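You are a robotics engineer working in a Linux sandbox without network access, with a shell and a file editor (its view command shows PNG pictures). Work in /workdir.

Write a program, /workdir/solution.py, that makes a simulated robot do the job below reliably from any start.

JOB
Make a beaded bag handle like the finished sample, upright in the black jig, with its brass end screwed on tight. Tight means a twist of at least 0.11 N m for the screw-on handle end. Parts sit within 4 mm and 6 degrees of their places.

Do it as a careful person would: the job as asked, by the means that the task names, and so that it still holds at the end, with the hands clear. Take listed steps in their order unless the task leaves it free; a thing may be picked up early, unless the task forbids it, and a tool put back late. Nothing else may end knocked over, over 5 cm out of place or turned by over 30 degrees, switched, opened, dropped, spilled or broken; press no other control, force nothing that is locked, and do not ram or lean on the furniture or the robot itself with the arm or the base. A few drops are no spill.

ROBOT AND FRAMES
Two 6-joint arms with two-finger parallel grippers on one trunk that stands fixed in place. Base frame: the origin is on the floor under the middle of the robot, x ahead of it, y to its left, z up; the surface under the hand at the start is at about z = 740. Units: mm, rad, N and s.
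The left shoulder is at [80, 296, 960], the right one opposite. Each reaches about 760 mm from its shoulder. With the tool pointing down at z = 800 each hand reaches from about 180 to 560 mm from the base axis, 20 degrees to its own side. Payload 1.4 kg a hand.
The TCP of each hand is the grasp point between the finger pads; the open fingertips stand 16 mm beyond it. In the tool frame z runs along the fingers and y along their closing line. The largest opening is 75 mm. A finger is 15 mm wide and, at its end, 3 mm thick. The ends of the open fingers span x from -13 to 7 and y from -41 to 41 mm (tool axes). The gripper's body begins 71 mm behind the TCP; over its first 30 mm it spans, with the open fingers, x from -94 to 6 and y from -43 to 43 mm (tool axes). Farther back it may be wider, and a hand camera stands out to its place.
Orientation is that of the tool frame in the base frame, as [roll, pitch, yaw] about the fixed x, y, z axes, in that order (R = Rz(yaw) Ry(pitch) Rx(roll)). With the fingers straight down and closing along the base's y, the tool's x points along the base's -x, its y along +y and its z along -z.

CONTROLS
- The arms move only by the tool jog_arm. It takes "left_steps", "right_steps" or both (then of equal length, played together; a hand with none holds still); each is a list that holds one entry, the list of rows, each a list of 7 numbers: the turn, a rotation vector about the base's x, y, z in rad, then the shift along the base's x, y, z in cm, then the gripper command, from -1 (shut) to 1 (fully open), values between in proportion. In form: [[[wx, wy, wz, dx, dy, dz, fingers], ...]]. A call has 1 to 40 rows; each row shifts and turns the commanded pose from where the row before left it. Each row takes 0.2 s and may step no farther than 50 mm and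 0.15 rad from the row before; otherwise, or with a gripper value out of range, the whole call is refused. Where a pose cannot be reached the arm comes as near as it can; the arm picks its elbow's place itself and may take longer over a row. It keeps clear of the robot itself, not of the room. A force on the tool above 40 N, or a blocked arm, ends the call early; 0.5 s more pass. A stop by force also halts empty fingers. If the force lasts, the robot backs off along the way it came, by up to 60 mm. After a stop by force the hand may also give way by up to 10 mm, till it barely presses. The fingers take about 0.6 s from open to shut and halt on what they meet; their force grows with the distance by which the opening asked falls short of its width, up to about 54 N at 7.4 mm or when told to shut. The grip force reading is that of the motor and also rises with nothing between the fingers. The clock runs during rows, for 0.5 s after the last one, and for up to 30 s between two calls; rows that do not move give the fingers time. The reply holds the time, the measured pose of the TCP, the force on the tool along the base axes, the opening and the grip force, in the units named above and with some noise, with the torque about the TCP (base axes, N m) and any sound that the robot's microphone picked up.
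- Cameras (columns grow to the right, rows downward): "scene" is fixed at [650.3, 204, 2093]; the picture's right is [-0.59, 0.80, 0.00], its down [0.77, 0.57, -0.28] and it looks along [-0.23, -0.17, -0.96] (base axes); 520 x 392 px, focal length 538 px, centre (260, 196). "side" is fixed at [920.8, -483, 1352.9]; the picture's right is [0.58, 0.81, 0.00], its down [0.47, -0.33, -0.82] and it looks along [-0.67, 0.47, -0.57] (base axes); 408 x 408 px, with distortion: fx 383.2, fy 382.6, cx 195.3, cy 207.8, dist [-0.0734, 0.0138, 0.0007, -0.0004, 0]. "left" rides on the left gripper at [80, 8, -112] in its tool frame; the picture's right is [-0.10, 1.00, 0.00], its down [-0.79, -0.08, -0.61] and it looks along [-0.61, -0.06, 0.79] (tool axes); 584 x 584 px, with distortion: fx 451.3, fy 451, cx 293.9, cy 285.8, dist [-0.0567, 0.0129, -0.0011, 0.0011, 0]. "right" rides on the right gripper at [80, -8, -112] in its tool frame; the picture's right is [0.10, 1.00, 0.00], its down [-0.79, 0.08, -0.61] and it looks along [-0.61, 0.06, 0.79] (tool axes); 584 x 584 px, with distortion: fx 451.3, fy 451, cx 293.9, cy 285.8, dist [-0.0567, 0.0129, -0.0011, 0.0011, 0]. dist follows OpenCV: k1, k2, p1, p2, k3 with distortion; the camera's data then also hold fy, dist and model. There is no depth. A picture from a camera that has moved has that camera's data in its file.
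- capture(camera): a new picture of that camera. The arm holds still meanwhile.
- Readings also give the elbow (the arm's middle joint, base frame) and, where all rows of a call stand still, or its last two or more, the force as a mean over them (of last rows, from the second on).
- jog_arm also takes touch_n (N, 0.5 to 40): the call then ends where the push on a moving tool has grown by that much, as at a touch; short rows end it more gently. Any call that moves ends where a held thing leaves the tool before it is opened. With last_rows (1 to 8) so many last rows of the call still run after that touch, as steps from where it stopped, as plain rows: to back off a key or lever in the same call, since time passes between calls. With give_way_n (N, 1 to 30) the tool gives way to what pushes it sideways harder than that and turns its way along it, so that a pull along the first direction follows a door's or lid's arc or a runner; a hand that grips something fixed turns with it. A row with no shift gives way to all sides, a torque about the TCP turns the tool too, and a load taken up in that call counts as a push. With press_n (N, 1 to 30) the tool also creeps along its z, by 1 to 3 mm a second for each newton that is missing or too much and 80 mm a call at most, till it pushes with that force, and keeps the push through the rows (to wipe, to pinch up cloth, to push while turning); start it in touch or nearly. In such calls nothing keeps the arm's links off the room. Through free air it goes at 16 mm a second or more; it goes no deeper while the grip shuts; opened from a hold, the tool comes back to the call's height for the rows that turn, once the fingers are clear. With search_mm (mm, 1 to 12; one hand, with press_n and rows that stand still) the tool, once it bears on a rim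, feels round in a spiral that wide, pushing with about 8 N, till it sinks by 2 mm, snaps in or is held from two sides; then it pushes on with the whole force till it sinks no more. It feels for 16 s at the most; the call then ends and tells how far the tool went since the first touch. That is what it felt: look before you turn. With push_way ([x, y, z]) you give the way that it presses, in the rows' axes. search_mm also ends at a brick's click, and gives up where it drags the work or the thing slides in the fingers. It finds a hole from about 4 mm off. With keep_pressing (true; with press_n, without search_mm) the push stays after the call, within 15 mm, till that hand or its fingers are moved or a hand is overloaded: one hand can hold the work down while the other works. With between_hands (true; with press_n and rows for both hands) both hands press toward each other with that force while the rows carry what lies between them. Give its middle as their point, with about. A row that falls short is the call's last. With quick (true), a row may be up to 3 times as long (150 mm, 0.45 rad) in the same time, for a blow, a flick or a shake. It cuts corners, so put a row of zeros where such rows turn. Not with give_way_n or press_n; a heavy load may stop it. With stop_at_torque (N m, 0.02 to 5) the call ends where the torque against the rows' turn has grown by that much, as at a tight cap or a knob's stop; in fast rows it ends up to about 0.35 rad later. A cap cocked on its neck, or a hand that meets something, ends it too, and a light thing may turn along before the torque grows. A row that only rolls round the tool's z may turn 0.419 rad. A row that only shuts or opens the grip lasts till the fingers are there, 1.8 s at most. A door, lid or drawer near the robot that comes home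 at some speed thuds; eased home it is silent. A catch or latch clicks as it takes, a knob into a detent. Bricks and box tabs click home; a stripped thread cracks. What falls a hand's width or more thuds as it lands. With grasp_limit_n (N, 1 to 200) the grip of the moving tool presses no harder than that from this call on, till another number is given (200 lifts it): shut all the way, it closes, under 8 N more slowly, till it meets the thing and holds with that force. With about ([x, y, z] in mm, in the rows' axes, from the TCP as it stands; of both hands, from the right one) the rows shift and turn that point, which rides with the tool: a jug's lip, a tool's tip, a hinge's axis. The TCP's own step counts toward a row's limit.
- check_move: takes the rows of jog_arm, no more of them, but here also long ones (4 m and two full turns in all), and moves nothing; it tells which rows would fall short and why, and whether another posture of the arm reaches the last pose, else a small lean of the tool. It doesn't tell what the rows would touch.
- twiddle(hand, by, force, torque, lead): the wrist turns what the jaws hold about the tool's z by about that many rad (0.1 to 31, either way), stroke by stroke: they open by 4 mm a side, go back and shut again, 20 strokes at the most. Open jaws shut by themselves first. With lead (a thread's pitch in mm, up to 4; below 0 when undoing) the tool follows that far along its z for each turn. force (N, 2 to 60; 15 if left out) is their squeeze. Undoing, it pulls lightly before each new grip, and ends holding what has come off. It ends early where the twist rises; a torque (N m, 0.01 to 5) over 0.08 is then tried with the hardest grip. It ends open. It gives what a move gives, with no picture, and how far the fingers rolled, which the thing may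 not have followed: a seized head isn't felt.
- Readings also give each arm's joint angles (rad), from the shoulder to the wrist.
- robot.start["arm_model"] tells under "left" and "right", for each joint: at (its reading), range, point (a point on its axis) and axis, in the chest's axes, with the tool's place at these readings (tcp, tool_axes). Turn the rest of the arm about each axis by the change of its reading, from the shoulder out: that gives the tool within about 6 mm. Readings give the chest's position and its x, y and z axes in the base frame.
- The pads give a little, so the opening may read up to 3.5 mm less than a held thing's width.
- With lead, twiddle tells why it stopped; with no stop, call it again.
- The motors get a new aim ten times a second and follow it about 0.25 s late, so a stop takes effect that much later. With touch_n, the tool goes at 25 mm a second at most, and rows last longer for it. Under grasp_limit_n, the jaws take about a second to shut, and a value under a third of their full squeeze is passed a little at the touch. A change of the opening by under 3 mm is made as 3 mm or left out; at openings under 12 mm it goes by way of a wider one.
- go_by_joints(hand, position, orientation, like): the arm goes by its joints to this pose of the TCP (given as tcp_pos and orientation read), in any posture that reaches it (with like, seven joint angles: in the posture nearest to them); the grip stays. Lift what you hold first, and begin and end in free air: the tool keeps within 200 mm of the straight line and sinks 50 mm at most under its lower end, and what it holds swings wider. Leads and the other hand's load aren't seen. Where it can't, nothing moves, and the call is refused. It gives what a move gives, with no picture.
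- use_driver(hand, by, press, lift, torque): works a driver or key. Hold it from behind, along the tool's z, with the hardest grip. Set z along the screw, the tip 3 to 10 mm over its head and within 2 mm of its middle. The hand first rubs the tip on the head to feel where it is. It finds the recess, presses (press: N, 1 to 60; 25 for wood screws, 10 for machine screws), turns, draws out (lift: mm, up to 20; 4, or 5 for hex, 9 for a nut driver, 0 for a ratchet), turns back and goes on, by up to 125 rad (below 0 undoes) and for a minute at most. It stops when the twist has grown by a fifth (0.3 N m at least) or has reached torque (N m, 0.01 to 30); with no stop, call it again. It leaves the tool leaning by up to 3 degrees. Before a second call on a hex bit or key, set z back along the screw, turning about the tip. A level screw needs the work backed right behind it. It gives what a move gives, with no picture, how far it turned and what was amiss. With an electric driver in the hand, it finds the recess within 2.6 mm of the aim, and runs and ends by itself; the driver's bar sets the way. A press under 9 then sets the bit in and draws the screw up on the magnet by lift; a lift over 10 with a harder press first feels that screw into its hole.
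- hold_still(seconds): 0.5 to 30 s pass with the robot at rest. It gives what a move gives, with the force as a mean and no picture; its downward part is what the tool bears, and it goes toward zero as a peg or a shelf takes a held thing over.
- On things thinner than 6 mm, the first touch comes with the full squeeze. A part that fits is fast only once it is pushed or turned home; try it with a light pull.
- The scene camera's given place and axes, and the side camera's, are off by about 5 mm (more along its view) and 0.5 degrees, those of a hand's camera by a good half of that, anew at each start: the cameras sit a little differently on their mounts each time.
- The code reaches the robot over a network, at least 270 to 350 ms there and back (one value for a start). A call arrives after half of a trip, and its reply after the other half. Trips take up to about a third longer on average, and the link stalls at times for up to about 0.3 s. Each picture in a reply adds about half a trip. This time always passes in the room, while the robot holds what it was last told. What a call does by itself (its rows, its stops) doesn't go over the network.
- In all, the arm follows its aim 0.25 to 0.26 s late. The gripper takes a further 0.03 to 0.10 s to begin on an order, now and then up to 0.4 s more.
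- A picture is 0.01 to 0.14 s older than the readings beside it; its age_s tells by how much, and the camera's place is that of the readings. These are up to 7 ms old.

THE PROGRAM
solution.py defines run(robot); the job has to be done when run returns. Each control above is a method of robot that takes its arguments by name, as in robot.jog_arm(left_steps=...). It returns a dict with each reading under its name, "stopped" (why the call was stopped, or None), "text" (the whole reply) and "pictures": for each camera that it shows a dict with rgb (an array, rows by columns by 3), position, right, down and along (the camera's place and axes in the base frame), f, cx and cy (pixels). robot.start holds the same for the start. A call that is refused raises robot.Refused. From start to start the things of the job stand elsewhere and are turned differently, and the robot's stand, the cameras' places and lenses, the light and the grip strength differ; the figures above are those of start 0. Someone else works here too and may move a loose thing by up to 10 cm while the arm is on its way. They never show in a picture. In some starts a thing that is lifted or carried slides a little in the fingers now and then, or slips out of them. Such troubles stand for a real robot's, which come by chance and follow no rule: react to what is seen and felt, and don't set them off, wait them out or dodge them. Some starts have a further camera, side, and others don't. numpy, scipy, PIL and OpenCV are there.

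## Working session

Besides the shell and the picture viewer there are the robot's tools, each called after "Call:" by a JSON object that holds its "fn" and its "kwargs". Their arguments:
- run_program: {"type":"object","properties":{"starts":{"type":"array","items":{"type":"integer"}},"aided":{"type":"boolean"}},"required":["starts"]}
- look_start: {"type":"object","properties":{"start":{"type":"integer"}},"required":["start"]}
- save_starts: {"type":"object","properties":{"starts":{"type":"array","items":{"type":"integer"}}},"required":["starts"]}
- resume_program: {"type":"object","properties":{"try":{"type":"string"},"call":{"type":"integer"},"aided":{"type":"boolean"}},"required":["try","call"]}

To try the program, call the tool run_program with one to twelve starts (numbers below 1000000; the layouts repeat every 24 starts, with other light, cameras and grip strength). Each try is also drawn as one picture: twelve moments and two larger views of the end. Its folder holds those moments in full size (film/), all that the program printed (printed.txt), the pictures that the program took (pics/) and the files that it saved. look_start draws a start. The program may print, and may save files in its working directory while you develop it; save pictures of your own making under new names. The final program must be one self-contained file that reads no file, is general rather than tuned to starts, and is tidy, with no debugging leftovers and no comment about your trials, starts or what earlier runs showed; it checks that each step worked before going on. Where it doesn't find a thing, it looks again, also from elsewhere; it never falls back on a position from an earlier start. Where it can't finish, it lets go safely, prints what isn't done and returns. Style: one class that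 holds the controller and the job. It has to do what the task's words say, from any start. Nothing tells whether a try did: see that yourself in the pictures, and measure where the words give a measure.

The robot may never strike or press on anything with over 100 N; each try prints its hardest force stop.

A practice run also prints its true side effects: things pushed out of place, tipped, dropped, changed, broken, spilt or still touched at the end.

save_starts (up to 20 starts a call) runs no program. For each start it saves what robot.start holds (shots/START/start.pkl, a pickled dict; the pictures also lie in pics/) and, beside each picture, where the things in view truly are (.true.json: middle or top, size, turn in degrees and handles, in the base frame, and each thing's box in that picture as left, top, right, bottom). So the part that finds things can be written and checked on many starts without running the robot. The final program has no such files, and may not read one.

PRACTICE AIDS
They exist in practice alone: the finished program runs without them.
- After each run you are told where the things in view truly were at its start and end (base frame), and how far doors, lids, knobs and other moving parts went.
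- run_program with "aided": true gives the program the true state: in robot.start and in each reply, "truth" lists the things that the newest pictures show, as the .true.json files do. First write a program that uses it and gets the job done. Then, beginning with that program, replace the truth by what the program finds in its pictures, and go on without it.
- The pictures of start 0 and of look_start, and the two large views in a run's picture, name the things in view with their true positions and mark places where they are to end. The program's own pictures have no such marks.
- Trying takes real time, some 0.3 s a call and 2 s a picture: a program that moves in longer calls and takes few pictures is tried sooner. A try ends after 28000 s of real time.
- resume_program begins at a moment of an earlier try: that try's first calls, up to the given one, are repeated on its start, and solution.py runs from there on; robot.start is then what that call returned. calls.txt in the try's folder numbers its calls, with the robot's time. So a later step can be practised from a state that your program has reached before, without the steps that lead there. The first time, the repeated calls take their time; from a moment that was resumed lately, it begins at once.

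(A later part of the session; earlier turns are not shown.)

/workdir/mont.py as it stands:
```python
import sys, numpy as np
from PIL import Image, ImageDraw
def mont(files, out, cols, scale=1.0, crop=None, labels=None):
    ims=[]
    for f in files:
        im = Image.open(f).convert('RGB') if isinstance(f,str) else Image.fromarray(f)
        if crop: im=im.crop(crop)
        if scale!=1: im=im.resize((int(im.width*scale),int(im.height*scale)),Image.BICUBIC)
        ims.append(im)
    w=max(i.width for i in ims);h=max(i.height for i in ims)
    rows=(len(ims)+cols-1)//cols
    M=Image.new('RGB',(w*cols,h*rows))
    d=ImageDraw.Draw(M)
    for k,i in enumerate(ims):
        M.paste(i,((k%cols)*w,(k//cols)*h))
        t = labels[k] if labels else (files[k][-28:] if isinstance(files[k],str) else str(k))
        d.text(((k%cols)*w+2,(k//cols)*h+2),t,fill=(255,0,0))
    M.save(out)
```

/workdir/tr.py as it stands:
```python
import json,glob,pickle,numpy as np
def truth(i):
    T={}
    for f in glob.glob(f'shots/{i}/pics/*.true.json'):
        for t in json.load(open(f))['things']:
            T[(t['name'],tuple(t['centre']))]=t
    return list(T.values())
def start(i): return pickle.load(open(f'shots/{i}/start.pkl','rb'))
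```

View /workdir/v/a.png

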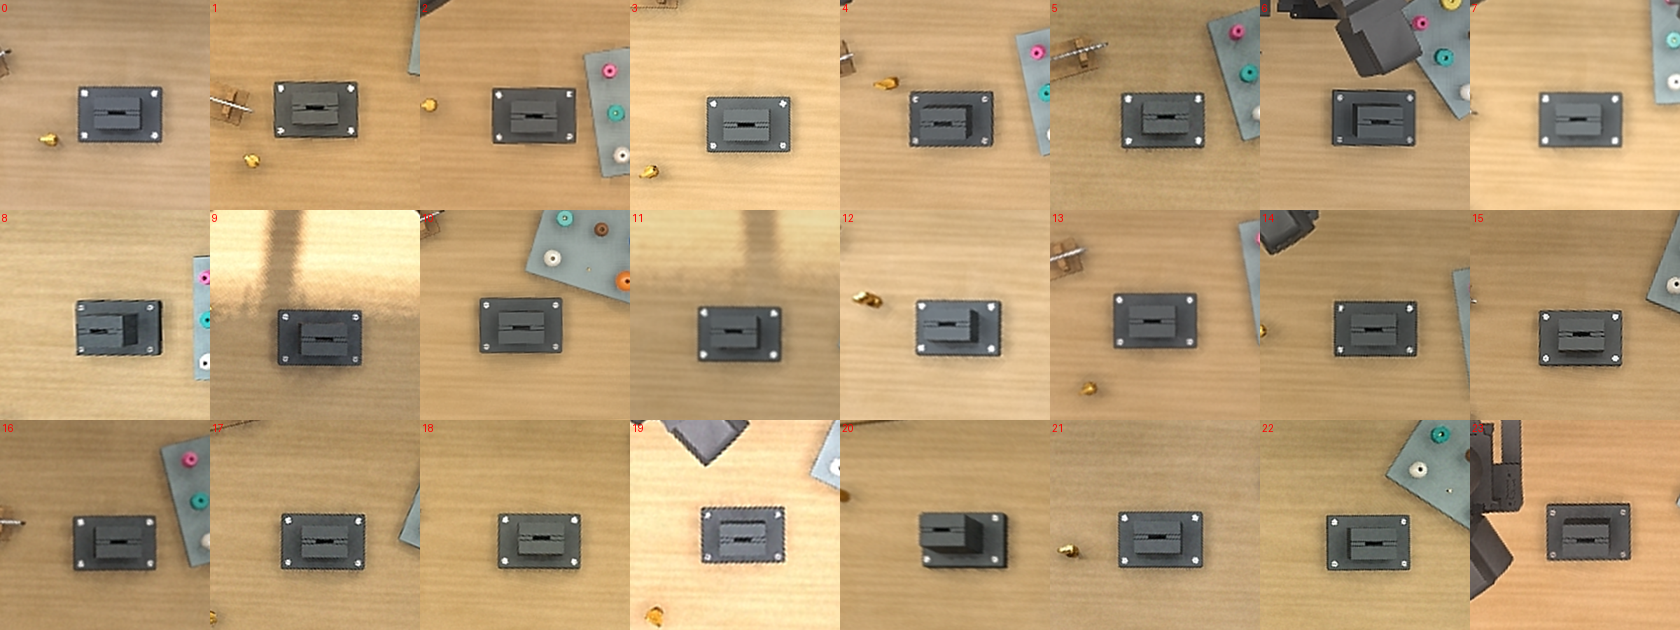

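```bash
cd /workdir; cat > kin.py <<'E'
import numpy as np, cv2
from scipy.spatial.transform import Rotation as Rot
def rv(v): return cv2.Rodrigues(np.asarray(v,float))[0]
def vr(R): return Rot.from_matrix(R).as_rotvec()
def rpy(o): return Rot.from_euler('xyz',o).as_matrix()
def tool_R(pitch,az):
    t,a=np.radians(pitch),np.radians(az)
    z=np.array([np.cos(t)*np.cos(a),np.cos(t)*np.sin(a),-np.sin(t)])
    y=np.array([-np.sin(a),np.cos(a),0])
    return np.stack([np.cross(y,z),y,z],1)
J=[0,1,3,4,5,6]
class Kin:
    def __init__(s,m):
        s.at=np.array(m['at'])[J]; s.rng=np.array(m['range'])[J]
        s.pt=np.array(m['point'])[J]+[0,0,960]; s.ax=np.array(m['axis'])[J]; s.ax/=np.linalg.norm(s.ax,axis=1)[:,None]
        s.tcp=np.array(m['tcp'])+[0,0,960]; U,_,V=np.linalg.svd(np.array(m['tool_axes']).T); s.R=U@V
    def fk(s,q,full=False):
        R=np.eye(3);t=np.zeros(3);P=[];A=[]
        for i in range(6):
            P.append(R@s.pt[i]+t);A.append(R@s.ax[i])
            Ri=rv(s.ax[i]*(q[i]-s.at[i]))
            t=t+R@(s.pt[i]-Ri@s.pt[i]);R=R@Ri
        p=R@s.tcp+t
        if full: return p,R@s.R,np.array(P),np.array(A)
        return p,R@s.R
    def jac(s,q):
        p,R,P,A=s.fk(q,True)
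        return np.vstack([np.cross(A,p-P).T,A.T])
    def ik(s,p,R,q0=None,n=60):
        q=s.at.copy() if q0 is None else np.array(q0,float)
        W=np.array([1,1,1,200,200,200.])
        for _ in range(n):
            p1,R1=s.fk(q); e=np.r_[p-p1,vr(R@R1.T)]*W
            if np.linalg.norm(e)<0.02: break
            Jm=s.jac(q)*W[:,None]
            d=np.linalg.solve(Jm.T@Jm+25*np.eye(6),Jm.T@e)
            d*=min(1,0.4/np.abs(d).max())
            q=np.clip(q+d,s.rng[:,0],s.rng[:,1])
        return q,np.linalg.norm(e)
E
python3 -c "
from tr import *; from kin import *
np.set_printoptions(precision=2,suppress=True,linewidth=150)
s=start(0); K=Kin(s['arm_model']['left'])
s2=start(3); print(K.fk(np.array(s2['left_joint angles'])[J]), s2['left_tcp_pos'],s2['left_orientation'])
for z in (985,1010):
  for th in (0,20,30,40,45,50,55,60):
    o=[]
    for az in range(-120,61,10):
        q,e=K.ik(np.array([550,0,z]),tool_R(th,az))
        if e<1:o.append(az)
    print(z,th,o, K.ik(np.array([550,0,z]),tool_R(th,-31)))
"
```

```text
(array([224.09, 505.23, 967.  ]), array([[-1.  , -0.  , -0.  ],
       [-0.  ,  1.  ,  0.01],
       [ 0.  ,  0.01, -1.  ]])) [224.3, 505.1, 967.4] [3.128, -0.002, -3.14]
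985 0 [-100, -90, -80, -70, -60, -50, -40, -30, -20, -10, 0, 10, 20, 30] (array([ 0.55,  0.48,  2.04, -0.95,  1.58,  0.  ]), np.float64(5.8019598067165556e-05))
985 20 [-90, -80, -70, -60, -50, -40, -30, -20, -10, 0, 10, 20, 30] (array([ 0.55,  0.43,  1.76, -0.26,  1.58,  0.  ]), np.float64(0.00026627477301190085))
985 30 [-90, -80, -70, -60, -50, -40, -30, -20, -10, 0, 10, 20] (array([0.55, 0.48, 1.54, 0.08, 1.58, 0.01]), np.float64(0.0006825257172591525))
985 40 [-80, -70, -60, -50, -40, -30, -20, -10, 0, 10, 20] (array([0.55, 0.59, 1.25, 0.43, 1.58, 0.01]), np.float64(0.003104582598729953))
985 45 [-70, -60, -50, -40, -30, -20, -10, 0, 10] (array([0.55, 0.67, 1.06, 0.62, 1.58, 0.01]), np.float64(0.0014785738590291592))
985 50 [-60, -50, -40, -30, -20, -10, 0] (array([0.55, 0.79, 0.82, 0.83, 1.58, 0.01]), np.float64(0.011963360482661878))
985 55 [-40, -30] (array([0.55, 1.03, 0.33, 1.17, 1.58, 0.01]), np.float64(0.018945801570289487))
985 60 [] (array([0.55, 1.14, 0.12, 1.36, 1.58, 0.01]), np.float64(23.40777408889852))
1010 0 [-100, -90, -80, -70, -60, -50, -40, -30, -20, -10, 0, 10, 20, 30] (array([ 0.55,  0.43,  2.01, -0.86,  1.58,  0.  ]), np.float64(0.01865506897713518))
1010 20 [-90, -80, -70, -60, -50, -40, -30, -20, -10, 0, 10, 20, 30] (array([ 0.55,  0.39,  1.7 , -0.17,  1.58,  0.  ]), np.float64(0.0001091949216758852))
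1010 30 [-80, -70, -60, -50, -40, -30, -20, -10, 0, 10, 20] (array([0.55, 0.46, 1.46, 0.17, 1.58, 0.01]), np.float64(0.0002711381718190449))
1010 40 [-70, -60, -50, -40, -30, -20, -10, 0, 10] (array([0.55, 0.59, 1.14, 0.53, 1.58, 0.01]), np.float64(0.001270753337681551))
1010 45 [-70, -60, -50, -40, -30, -20, -10, 0] (array([0.55, 0.69, 0.93, 0.73, 1.58, 0.01]), np.float64(0.003909702287439877))
1010 50 [-50, -40, -30, -20, -10] (array([0.55, 0.84, 0.62, 0.98, 1.58, 0.01]), np.float64(0.010888142232720983))
1010 55 [] (array([0.55, 1.09, 0.12, 1.32, 1.58, 0.01]), np.float64(15.305652376463833))
1010 60 [] (array([0.55, 1.1 , 0.12, 1.4 , 1.58, 0.01]), np.float64(34.78756584132346))
```

```bash
cd /workdir; cat > exbase.py <<'E'
import pickle, os, time
class Ex:
    def __init__(s,robot):
        s.r=robot; s.last=robot.start; s.log=[('start',{},robot.start)]
        s.K={h:Kin(robot.start['arm_model'][h]) for h in ('left','right')}
        s.cmd={h:s.pose(h) for h in ('left','right')}; s.g={'left':1.0,'right':1.0}
    def pose(s,h): return np.array(s.last[h+'_tcp_pos']),rpy(s.last[h+'_orientation'])
    def q(s,h): return np.array(s.last[h+'_joint angles'])[J]
    def call(s,name,**k):
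        r=getattr(s.r,name)(**k)
        if 'left_tcp_pos' in r: s.last=r
        s.log.append((name,k,r)); return r
    def rows(s,h,p,R,step=30,rot=0.12,settle=1):
        p0,R0=s.cmd[h]; d=np.array(p)-p0; w=vr(R@R0.T)
        n=max(1,int(np.ceil(max(np.linalg.norm(d)/step,np.linalg.norm(w)/rot))))
        return [[*map(float,w/n),*map(float,d/n/10),s.g[h]]]*n+[[0,0,0,0,0,0,s.g[h]]]*settle
    def go(s,h,p,R,step=30,rot=0.12,settle=1,**k):
        rows=s.rows(h,p,R,step,rot,settle)
        for i in range(0,len(rows),40):
            r=s.call('jog_arm',**{h+'_steps':[rows[i:i+40]]},**k)
        s.cmd[h]=(np.array(p,float),R)
        pm,Rm=s.pose(h)
        print(h,'go',np.round(p,1),'err',np.round(pm-p,1),np.round(np.degrees(vr(Rm@R.T)),2),'F',r[h+'_force'],'w',r[h+'_width'],r['stopped'],list(r['pictures']),r['time_s'])
        return r
    def cap(s,c): return s.call('capture',camera=c)
    def save(s): pickle.dump(s.log,open('log.pkl','wb'))
E
cat > e1.py <<'E'
def run(robot):
    print(os.getcwd(), os.listdir('.'), os.path.exists('/workdir/kin.py'), [a for a in dir(robot) if a[0]!='_'])
    e=Ex(robot)
    try:
        r=e.go('right',[400,-250,900],tool_R(90,0)); print(r['text'])
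        r=e.cap('right'); print(r['text'], r.keys())
        e.go('right',[450,-290,840],tool_R(90,20)); e.cap('right')
        e.go('right',[470,-190,820],tool_R(90,20)); e.cap('right')
        e.go('right',[540,-110,830],tool_R(60,20)); e.cap('right')
        e.go('right',[500,0,850],tool_R(70,30)); e.cap('right')
        e.go('right',[500,0,850],tool_R(50,0)); e.cap('right');e.cap('side');e.cap('scene')
        e.go('right',[640,-150,900],tool_R(30,0)); e.cap('right');e.cap('side');e.cap('scene')
        e.go('right',[400,-250,950],tool_R(60,0))
        e.go('left',[350,260,880],tool_R(90,0)); e.cap('left')
        e.go('left',[400,260,830],tool_R(50,0)); e.cap('left');e.cap('side')
        e.go('left',[480,60,900],tool_R(50,-30)); e.cap('left')
        e.go('left',[510,20,840],tool_R(75,-30)); e.cap('left')
        for d in ([1,0,0],[1,0,0],[1,0,0],[1,0,0],[-1,0,0],[-1,0,0],[-1,0,0],[-1,0,0],[0,1,0],[0,1,0],[0,1,0],[0,-1,0],[0,-1,0],[0,-1,0],[0,0,1],[0,0,1],[0,0,1],[0,0,1],[0,0,-1],[0,0,-1],[0,0,-1],[0,0,-1]):
            p,R=e.cmd['left']; e.go('left',p+2*np.array(d),R)
    finally: e.save()
E
cat kin.py exbase.py e1.py > solution.py
```

```text
(no output)
```

Call:
{"fn": "run_program", "kwargs": {"starts": [0], "aided": true}}

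```text
start 0: the program ran to its end; ended at 64 s after 50 calls; force stops 0; side effects: none; picture: runs/004_start0/film.png
truly, at the start (base frame, mm): handle rod middle [501.0, -250.0, 766.0], turned -158.0 degrees; small round bead middle [406.0, 242.0, 759.0], turned -75.0 degrees; drum bead middle [320.0, 334.0, 757.0], turned -75.0 degrees; round bead middle [478.0, 204.0, 760.0], turned -75.0 degrees; barrel bead middle [362.0, 174.0, 760.0], turned -75.0 degrees; large round bead middle [450.0, 311.0, 763.0], turned -75.0 degrees; barrel bead middle [378.0, 349.0, 760.0], turned -75.0 degrees; round bead middle [334.0, 281.0, 760.0], turned -75.0 degrees; drum bead middle [420.0, 189.0, 757.0], turned -75.0 degrees; small round bead middle [436.0, 364.0, 759.0], turned -75.0 degrees; screw-on handle end middle [587.0, -98.0, 759.0], turned -88.0 degrees; disc bead middle [348.0, 227.0, 755.0], turned -75.0 degrees; bicone bead middle [392.0, 296.0, 760.0], turned -75.0 degrees; bead board middle [399.0, 269.0, 748.0], turned -75.0 degrees; rod rest middle [497.0, -243.0, 755.0], turned -68.0 degrees
truly, at the end (base frame, mm): handle rod middle [501.0, -250.0, 766.0], turned -158.0 degrees; small round bead middle [406.0, 242.0, 759.0], turned -75.0 degrees; drum bead middle [320.0, 334.0, 757.0], turned -75.0 degrees; round bead middle [478.0, 204.0, 760.0], turned -75.0 degrees; barrel bead middle [362.0, 174.0, 760.0], turned -75.0 degrees; large round bead middle [450.0, 311.0, 763.0], turned -75.0 degrees; barrel bead middle [378.0, 349.0, 760.0], turned -75.0 degrees; round bead middle [334.0, 281.0, 760.0], turned -75.0 degrees; drum bead middle [420.0, 189.0, 757.0], turned -75.0 degrees; small round bead middle [436.0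, 364.0, 759.0], turned -75.0 degrees; screw-on handle end middle [587.0, -98.0, 759.0], turned -88.0 degrees; rod rest middle [497.0, -243.0, 755.0], turned -68.0 degrees; disc bead middle [348.0, 227.0, 755.0], turned -75.0 degrees; bead board middle [399.0, 269.0, 748.0], turned -75.0 degrees; bicone bead middle [392.0, 296.0, 760.0], turned -75.0 degrees; sample handle middle [810.0, -130.0, 874.0], turned -90.0 degrees
.3, 0.4] w 75.0 None [] 28.7
left go [480  60 900] err [-0.5  1.2  2.1] [-0.45 -0.2   0.44] F [-0.8, -0.3, 0.0] w 75.0 None [] 32.4
left go [510  20 840] err [0.2 1.7 1. ] [-0.07 -0.17  0.01] F [-6.2, 3.7, -1.4] w 75.0 None [] 34.9
left go [512.  20. 840.] err [0.4 0.2 2.6] [-0.34 -0.41  0.09] F [-0.5, 0.6, 0.7] w 75.0 None [] 36.7
left go [514.  20. 840.] err [0.6 0.  2.8] [-0.28 -0.31  0.09] F [-1.4, 1.3, -1.5] w 75.0 None [] 38.0
left go [516.  20. 840.] err [ 0.  -0.4  2.8] [-0.28 -0.31  0.09] F [-0.6, 0.5, -0.1] w 75.0 None [] 39.3
left go [518.  20. 840.] err [-0.5 -0.5  2.7] [-0.28 -0.31  0.09] F [-1.6, 2.2, -0.7] w 75.0 None [] 40.5
left go [516.  20. 840.] err [-1.3  0.8 -2.5] [0.03 0.23 0.09] F [0.0, -0.1, -0.2] w 75.0 None [] 41.8
left go [514.  20. 840.] err [-0.7  0.8 -2.8] [ 0.03  0.23 -0.02] F [1.7, -0.8, -0.3] w 75.0 None [] 43.1
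left go [512.  20. 840.] err [-0.6  1.7 -3.3] [ 0.06  0.28 -0.02] F [1.3, -0.8, 0.1] w 75.0 None [] 44.3
left go [510.  20. 840.] err [-0.4  1.8 -3.4] [ 0.06  0.28 -0.02] F [1.6, -0.5, 0.2] w 75.0 None [] 45.6
left go [510.  22. 840.] err [-1.1  1.3 -3.1] [0.09 0.33 0.09] F [0.2, -0.5, -0.6] w 75.0 None [] 46.9
left go [510.  24. 840.] err [-1.   0.3 -3.4] [0.09 0.33 0.09] F [1.1, -0.5, 0.5] w 75.0 None [] 48.1
left go [510.  26. 840.] err [-1.  -0.3 -2.4] [0.09 0.2  0.11] F [2.4, -1.1, 0.0] w 75.0 None [] 49.4
left go [510.  24. 840.] err [-0.9  0.5 -0.8] [0.07 0.08 0.01] F [-1.1, 0.1, 0.4] w 75.0 None [] 50.7
left go [510.  22. 840.] err [0.2 0.5 1.7] [-0.17 -0.11 -0.02] F [-5.0, 4.1, 0.0] w 75.0 None [] 52.0
left go [510.  20. 840.] err [1.2 1.5 3.3] [-0.25 -0.26 -0.02] F [2.4, -2.2, -0.7] w 75.0 None [] 53.2
left go [510.  20. 842.] err [1.2 1.4 2.4] [-0.25 -0.26 -0.02] F [-1.3, 1.4, 0.3] w 75.0 None [] 54.5
left go [510.  20. 844.] err [0.5 0.9 1.9] [-0.23 -0.21 -0.02] F [-0.8, 0.8, -0.5] w 75.0 None [] 55.8
left go [510.  20. 846.] err [0.5 1.3 0.9] [-0.23 -0.21 -0.02] F [-1.7, 1.0, 0.2] w 75.0 None [] 57.0
left go [510.  20. 848.] err [0.7 0.8 1.7] [-0.23 -0.21 -0.02] F [-0.5, 0.1, 0.2] w 75.0 None [] 58.4
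left go [510.  20. 846.] err [1.  0.8 2.4] [-0.23 -0.21 -0.02] F [0.8, -0.1, 0.1] w 75.0 None [] 59.7
left go [510.  20. 844.] err [0.7 0.8 2.2] [-0.23 -0.21 -0.02] F [0.1, -0.3, 0.3] w 75.0 None [] 61.0
left go [510.  20. 842.] err [0.5 1.2 1.2] [-0.17 -0.11 -0.02] F [3.5, -2.6, -0.5] w 75.0 None [] 62.2
left go [510.  20. 840.] err [0.7 0.5 2.5] [-0.23 -0.21 -0.02] F [0.6, -0.1, 0.1] w 75.0 None [] 63.5
```

```bash
cd /workdir; ls runs/004_start0 runs/004_start0/pics; head -c 4500 runs/004_start0/printed.txt; head -20 runs/004_start0/calls.txt
```

```text
runs/004_start0:
calls.txt
film
film.png
log.pkl
pics
printed.txt
solution.py

runs/004_start0/pics:
000_left.json
000_left.png
000_right.json
000_right.png
000_scene.json
000_scene.png
000_side.json
000_side.png
002_right.json
002_right.png
004_right.json
004_right.png
007_right.json
007_right.png
009_right.json
009_right.png
012_right.json
012_right.png
014_right.json
014_right.png
015_side.json
015_side.png
016_scene.json
016_scene.png
018_right.json
018_right.png
019_side.json
019_side.png
020_scene.json
020_scene.png
023_left.json
023_left.png
026_left.json
026_left.png
027_side.json
027_side.png
030_left.json
030_left.png
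032_left.json
032_left.png
/workdir/runs/004_start0 ['.link', 'solution.py', 'printed.txt', 'pics'] True ['Refused', 'start']
right go [ 400 -250  900] err [-1.  -0.1 -0.3] [-0.32 -0.    0.02] F [-1.8, 0.1, 0.1] w 75.0 None [] 2.7
time_s: 2.7
left_tcp_pos: [317.9, 232.3, 967.7]
left_orientation: [-3.14, -0.007, -3.14]
left_force: [0.1, -0.5, -0.7]
left_torque: [-0.01, -0.01, -0.01]
left_width: 75.0
left_gripper_force: 0.0
left_joint angles: [0.218, 0.148, 0.0, 1.716, 1.283, 1.567, 0.22]
left_elbow: [117.9, 286.9, 1220.9]
right_tcp_pos: [399.0, -250.1, 899.7]
right_orientation: [-3.136, 0.0, 3.142]
right_force: [-1.8, 0.1, 0.1]
right_torque: [-0.05, 0.0, -0.04]
right_width: 75.0
right_gripper_force: 0.1
right_joint angles: [0.133, 0.475, 0.0, 1.557, 1.112, 1.576, 0.133]
right_elbow: [199.1, -282.0, 1194.8]
right joints allow a turn about the tool's z of: [1.92, -2.269]
chest position: [0.1, 0.1, 960.1]
chest axes: [[1.0, 0.0, 0.0], [0.0, 1.0, 0.0], [0.0, 0.0, 1.0]]
taken dict_keys(['stopped', 'text', 'taken', 'truth', 'pictures'])
right go [ 450 -290  840] err [0.2 1.1 1.3] [-0.01 -0.25 -0.08] F [-1.2, -0.3, 0.4] w 75.0 None [] 4.9
right go [ 470 -190  820] err [1.2 0.6 1. ] [ 0.22 -0.35  0.03] F [-1.3, -0.9, 0.0] w 75.0 None [] 7.3
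right go [ 540 -110  830] err [-0.7  0.  -4. ] [-0.34  0.4   0.21] F [0.3, 0.1, 0.0] w 75.0 None [] 9.9
right go [500   0 850] err [0.4 1.2 2.7] [ 0.17 -0.36  0.22] F [-2.4, -1.4, 0.0] w 75.0 None [] 12.3
right go [500   0 850] err [ 0.  -1.1 -4.3] [-0.25  0.69  0.  ] F [0.8, 0.2, -0.8] w 75.0 None [] 15.1
right go [ 640 -150  900] err [-0.3 -1.3  0.5] [-0.1   0.07 -0.5 ] F [-3.3, -0.1, 0.4] w 75.0 None [] 19.5
right go [ 400 -250  950] err [ 1.9  0.1 -1.1] [-0.38 -0.08 -0.18] F [2.2, 0.2, 1.1] w 75.0 None [] 24.0
left go [350 260 880] err [ 0.9 -0.4  1.8] [-0.09 -0.4   0.09] F [0.1, 0.1, 0.6] w 75.0 None [] 25.9
left go [400 260 830] err [ 0.4 -0.1  1.1] [-0.25  0.12  0.29] F [-0.3, -0.3, 0.4] w 75.0 None [] 28.7
left go [480  60 900] err [-0.5  1.2  2.1] [-0.45 -0.2   0.44] F [-0.8, -0.3, 0.0] w 75.0 None [] 32.4
left go [510  20 840] err [0.2 1.7 1. ] [-0.07 -0.17  0.01] F [-6.2, 3.7, -1.4] w 75.0 None [] 34.9
left go [512.  20. 840.] err [0.4 0.2 2.6] [-0.34 -0.41  0.09] F [-0.5, 0.6, 0.7] w 75.0 None [] 36.7
left go [514.  20. 840.] err [0.6 0.  2.8] [-0.28 -0.31  0.09] F [-1.4, 1.3, -1.5] w 75.0 None [] 38.0
left go [516.  20. 840.] err [ 0.  -0.4  2.8] [-0.28 -0.31  0.09] F [-0.6, 0.5, -0.1] w 75.0 None [] 39.3
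left go [518.  20. 840.] err [-0.5 -0.5  2.7] [-0.28 -0.31  0.09] F [-1.6, 2.2, -0.7] w 75.0 None [] 40.5
left go [516.  20. 840.] err [-1.3  0.8 -2.5] [0.03 0.23 0.09] F [0.0, -0.1, -0.2] w 75.0 None [] 41.8
left go [514.  20. 840.] err [-0.7  0.8 -2.8] [ 0.03  0.23 -0.02] F [1.7, -0.8, -0.3] w 75.0 None [] 43.1
left go [512.  20. 840.] err [-0.6  1.7 -3.3] [ 0.06  0.28 -0.02] F [1.3, -0.8, 0.1] w 75.0 None [] 44.3
left go [510.  20. 840.] err [-0.4  1.8 -3.4] [ 0.06  0.28 -0.02] F [1.6, -0.5, 0.2] w 75.0 None [] 45.6
left go [510.  22. 840.] err [-1.1  1.3 -3.1] [0.09 0.33 0.09] F [0.2, -0.5, -0.6] w 75.0 None [] 46.9
left go [510.  24. 840.] err [-1.   0.3 -3.4] [0.09 0.33 0.09] F [1.1, -0.5, 0.5] w 75.0 None [] 48.1
left go [510.  26. 840.] err [-1.  -0.3 -2.4] [0.09 0.2  0.11] F [2.4, -1.1, 0.0] w 75.0 None [] 49.4
left go [510.  24. 840.] err [-0.9  0.5 -0.8] [0.07 0.08 0.01] F [-1.1, 0.1, 0.4] w 75.0 None [] 50.7
left go [510.  22. 840.] err [0.2 0.5 1.7] [-0.17 -0.11 -0.02] F [-5.0, 4.1, 0.0] w 75.0 None [] 52.0
left go [510.  20. 840.] err [1.2 1.5 3.3] [-0.25 -0.26 -0.02] F [2.4, -2.2, -0.7] w 75.0 None [] 53.2
left go [510.  20. 842.] err [1.2 1.4 2.4] [-0.25 -0.26 -0.02] F [-1.3, 1.4, 0.3] w 75.0 None [] 54.5
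left go [510.  20. 844.] err [0.5 0.9 1.9] [-0.23 -0.21 -0.02] F [-0.8, 0.8, -0.5] w 75.0 None [] 55.8
left go [510.  20. 846.] err [0.5 1.3 0.9] [-0.23 -0.21 -0.02] F [-1.7, 1.0, 0.2] w 75.0 None [] 57.0
left go [510.  20. 848.] err [0.7 0.8 1.7] [-0.23 -0.21 -0.02] F [-0.5, 0.1, 0.2] w 75.0 None [] 58.4
left go [510.  20. 846.] err [1.  0.8 2.4] [-0.23 -0.21 -0.02] F [0.8, -0.1, 0.1] w 75.0 None [] 59.7
left go [510.  20. 844.] err [0.7 0.8 2.2] [-0.23 -0.21 -0.02] F [0.1, -0.3, 0.3] w 75.0 None [] 61.0
left go [510.  20. 842.] err [0.5 1.2 1.2] [-0.17 -0.11 -0.02] F [3.5, -2.6, -0.5] w 75.0 None [] 62.2
left go [510.  20. 840.] err [0.7 0.5 2.5] [-0.23 -0.21 -0.02] F [0.6, -0.1, 0.1] w 75.0 None [] 63.5
1 2.7 s jog_arm
2 3.1 s capture
3 4.9 s jog_arm
4 5.3 s capture
5 7.3 s jog_arm
6 7.7 s capture
7 9.9 s jog_arm
8 10.3 s capture
9 12.3 s jog_arm
10 12.7 s capture
11 15.1 s jog_arm
12 15.5 s capture
13 16.1 s capture
14 16.6 s capture
15 19.5 s jog_arm
16 19.9 s capture
17 20.5 s capture
18 21.0 s capture
19 24.0 s jog_arm
20 25.9 s jog_arm
```

```bash
cd /workdir; python3 -c "
from mont import *
import glob
d='runs/004_start0/pics/'
mont([d+f'{n}.png' for n in ['002_right','004_right','007_right','009_right','012_right','014_right','018_right','023_left','026_left']],'v/a.png',3)
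mont([d+f'{n}.png' for n in ['015_side','019_side','027_side','030_left','032_left','016_scene']],'v/b.png',3)
"
```

```text
(no output)
```

View /workdir/v/a.png

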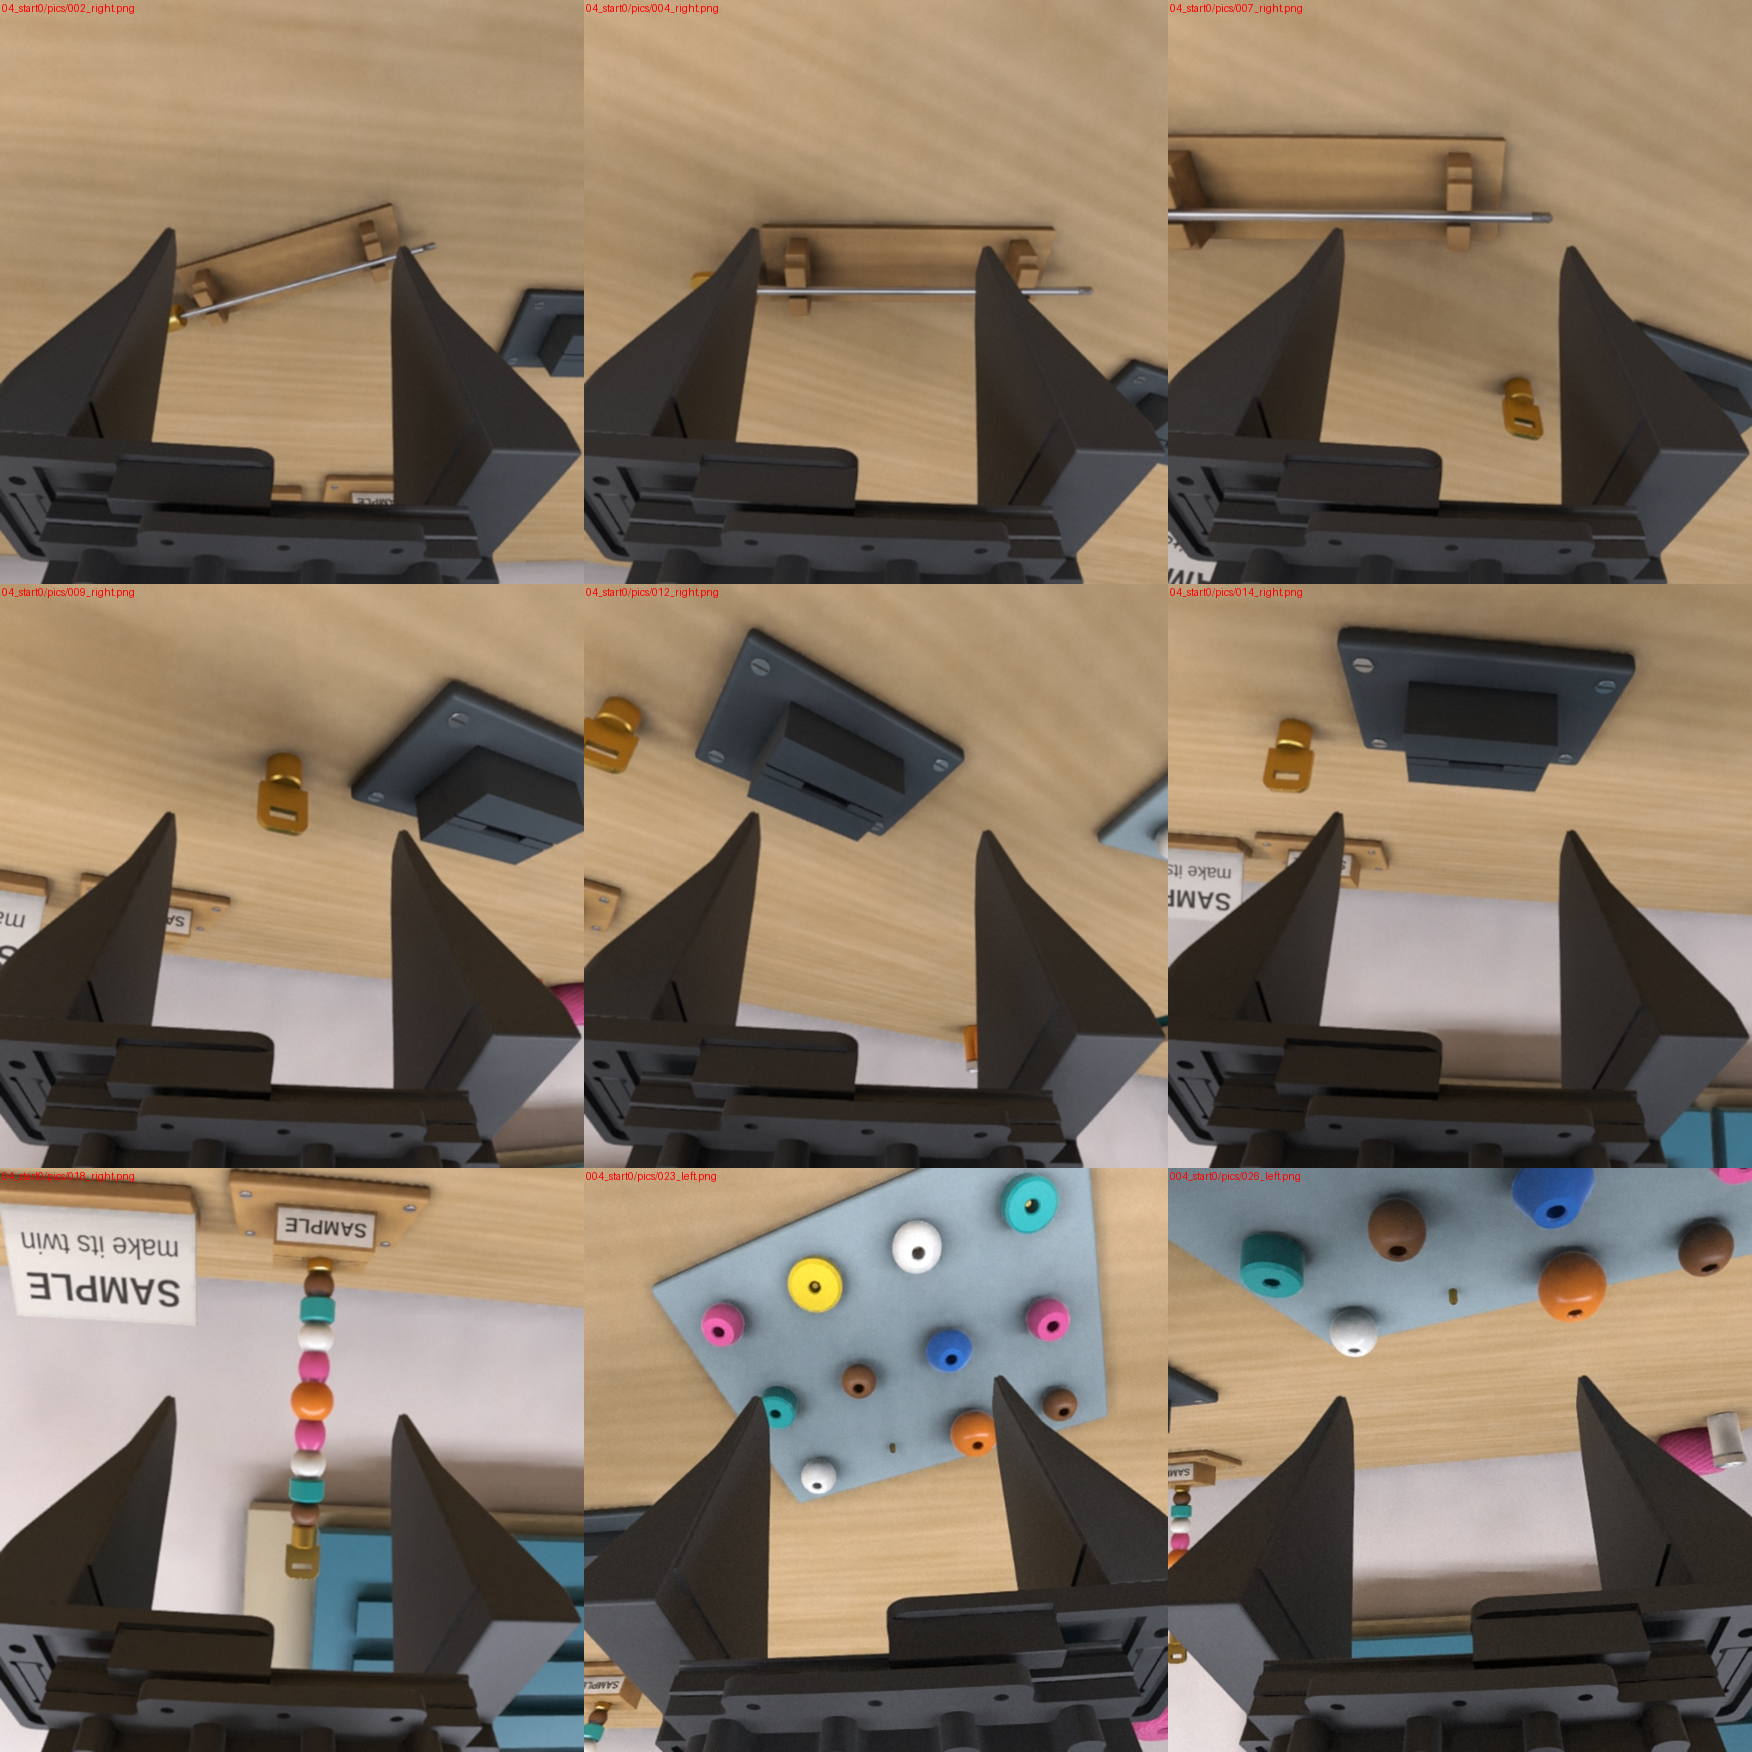

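View /workdir/v/b.png

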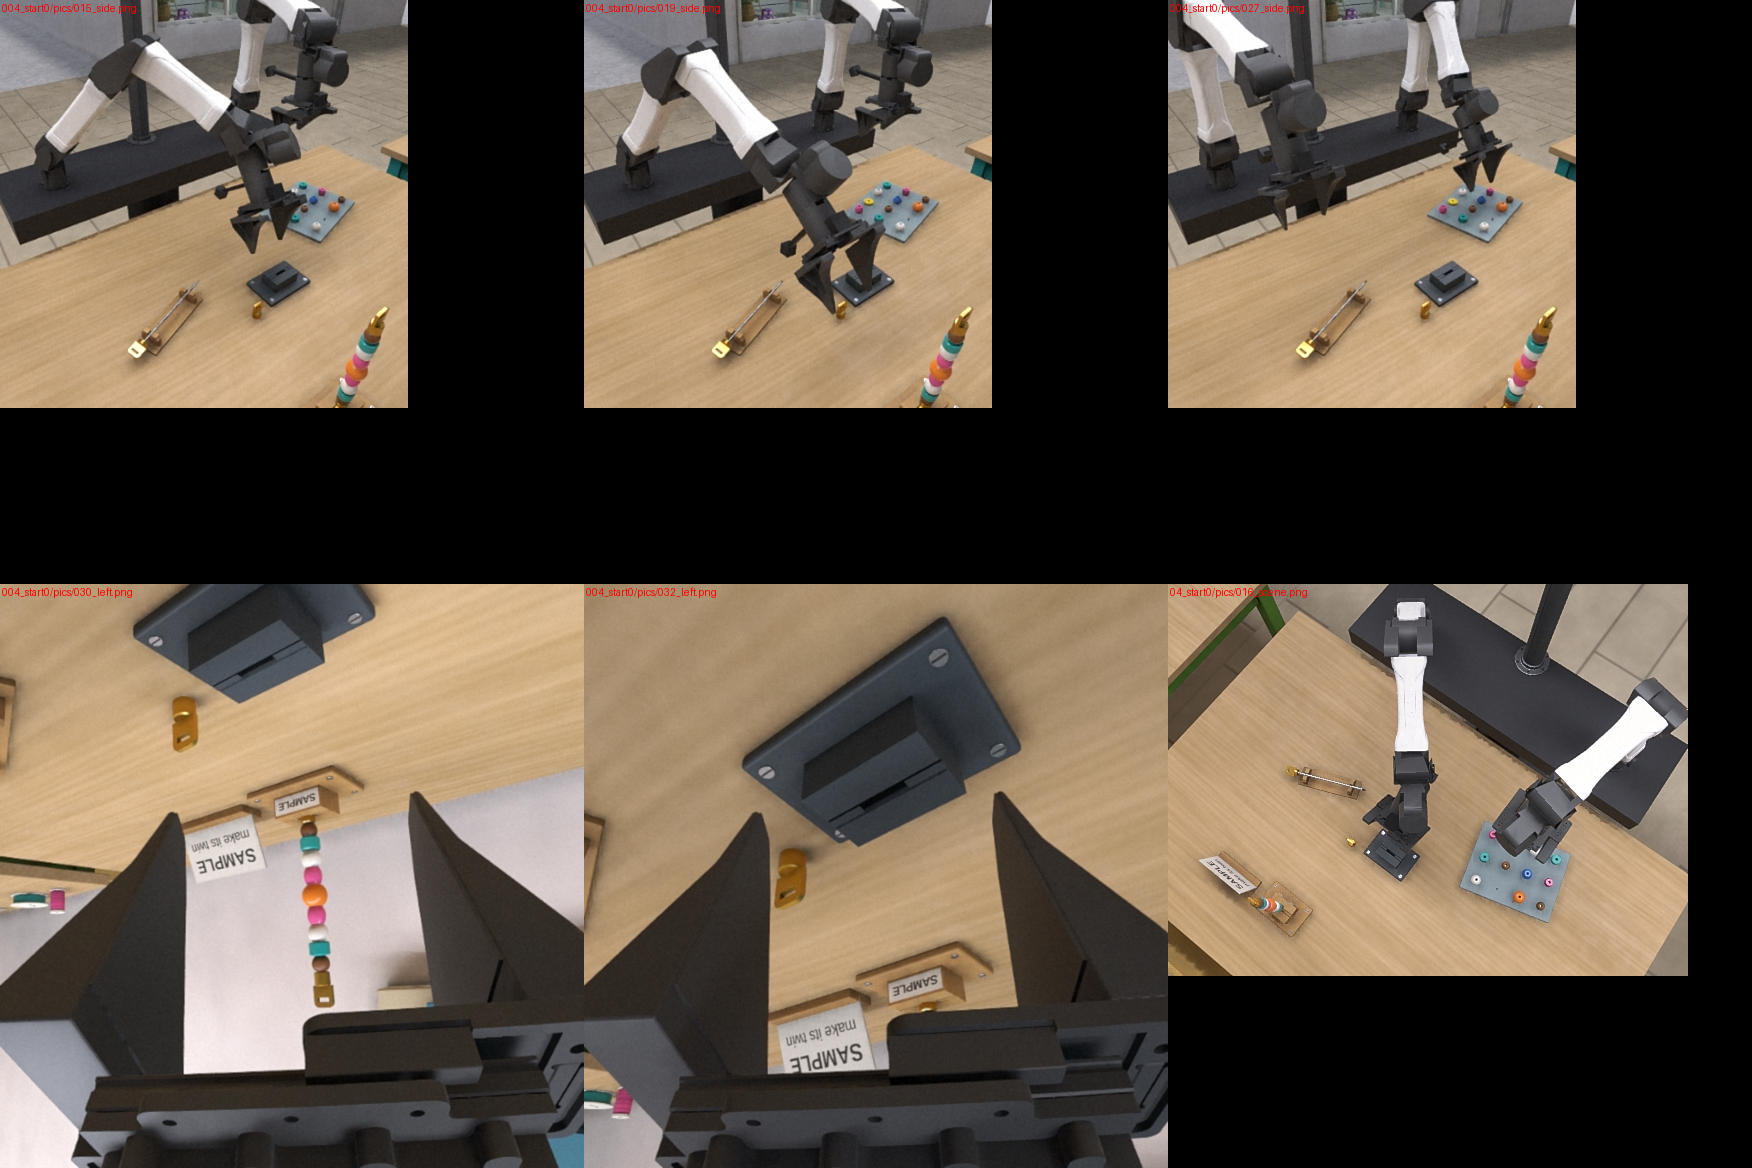

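```bash
cd /workdir; cat >> mont.py <<'E'
def crop(f,b,s,rot=False):
    im=Image.open(f).convert('RGB') if isinstance(f,str) else Image.fromarray(f)
    im=im.crop(b).resize((int((b[2]-b[0])*s),int((b[3]-b[1])*s)),Image.BICUBIC)
    return np.array(im.rotate(180) if rot else im)
E
python3 -c "
from mont import *
d='runs/004_start0/pics/'
def g(a): return (255*(a/255.)**0.6).astype('uint8')
mont([g(crop(d+'032_left.png',(210,110,390,270),3.3,1)),crop(d+'009_right.png',(220,150,340,260),4.9,1),crop(d+'007_right.png',(270,140,400,260),4.5,1),crop(d+'018_right.png',(240,70,400,430),1.5,1),crop(d+'026_left.png',(60,20,280,200),2.7,1),crop(d+'026_left.png',(330,0,584,170),2.3,1)],'v/a.png',3)
import pickle
L=pickle.load(open('runs/004_start0/log.pkl','rb'))
for n,k,r in L:
    if n=='capture' and k['camera']=='right': t=r['truth']; p=r['pictures']['right']
print(t); print({a:b for a,b in p.items() if a!='rgb'})
"
```

```text
[{'name': 'handle rod', 'centre': [501.0, -250.0, 766.0], 'size': [24.0, 18.0, 214.0], 'yaw': -158.0, 'tilt': 90, 'foot_top_z': [755.0, 778.0]}, {'name': 'small round bead', 'centre': [406.0, 242.0, 759.0], 'size': [21.0, 21.0, 18.0], 'yaw': -75.0, 'tilt': 0, 'foot_top_z': [750.0, 768.0]}, {'name': 'drum bead', 'centre': [320.0, 334.0, 757.0], 'size': [24.0, 24.0, 15.0], 'yaw': -75.0, 'tilt': 0, 'foot_top_z': [750.0, 765.0]}, {'name': 'round bead', 'centre': [478.0, 204.0, 760.0], 'size': [24.0, 24.0, 20.0], 'yaw': -75.0, 'tilt': 0, 'foot_top_z': [750.0, 770.0]}, {'name': 'barrel bead', 'centre': [362.0, 174.0, 760.0], 'size': [22.0, 22.0, 20.0], 'yaw': -75.0, 'tilt': 0, 'foot_top_z': [750.0, 770.0]}, {'name': 'large round bead', 'centre': [450.0, 311.0, 763.0], 'size': [30.0, 30.0, 25.0], 'yaw': -75.0, 'tilt': 0, 'foot_top_z': [750.0, 775.0]}, {'name':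 'barrel bead', 'centre': [378.0, 349.0, 760.0], 'size': [22.0, 22.0, 20.0], 'yaw': -75.0, 'tilt': 0, 'foot_top_z': [750.0, 770.0]}, {'name': 'round bead', 'centre': [334.0, 281.0, 760.0], 'size': [24.0, 24.0, 20.0], 'yaw': -75.0, 'tilt': 0, 'foot_top_z': [750.0, 770.0]}, {'name': 'drum bead', 'centre': [420.0, 189.0, 757.0], 'size': [24.0, 24.0, 15.0], 'yaw': -75.0, 'tilt': 0, 'foot_top_z': [750.0, 765.0]}, {'name': 'small round bead', 'centre': [436.0, 364.0, 759.0], 'size': [21.0, 21.0, 18.0], 'yaw': -75.0, 'tilt': 0, 'foot_top_z': [750.0, 768.0]}, {'name': 'screw-on handle end', 'centre': [587.0, -98.0, 759.0], 'size': [24.0, 18.0, 39.0], 'yaw': -88.0, 'tilt': 0, 'foot_top_z': [740.0, 779.0]}, {'name': 'sample handle', 'centre': [810.0, -130.0, 874.0], 'size': [30.0, 30.0, 244.0], 'yaw': -90.0, 'tilt': 0, 'foot_top_z': [752.0, 996.0]}, {'name': 'disc bead', 'centre': [348.0, 227.0, 755.0], 'size': [28.0, 28.0, 10.0], 'yaw': -75.0, 'tilt': 0, 'foot_top_z': [750.0, 760.0]}, {'name': 'rod rest', 'centre': [497.0, -243.0, 755.0], 'size': [160.0, 50.0, 30.0], 'yaw': -68.0, 'tilt': 0, 'foot_top_z': [740.0, 770.0]}, {'name': 'bicone bead', 'centre': [392.0, 296.0, 760.0], 'size': [26.0, 26.0, 20.0], 'yaw': -75.0, 'tilt': 0, 'foot_top_z': [750.0, 770.0]}, {'name': 'bead board', 'centre': [399.0, 269.0, 748.0], 'size': [230.0, 180.0, 17.0], 'yaw': -75.0, 'tilt': 0, 'foot_top_z': [740.0, 757.0]}]
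{'position': array([ 502. , -158.7,  887.4]), 'right': array([-0.0452,  0.9954, -0.0844]), 'down': array([-0.1354,  0.0775,  0.9878]), 'along': array([0.9898, 0.056 , 0.1314]), 'f': 451.3, 'cx': 293.9, 'cy': 285.8, 'fy': 451.0, 'dist': array([-0.0567,  0.0129, -0.0011,  0.0011,  0.    ]), 'model': 'radial', 'age_s': 0.03}
```

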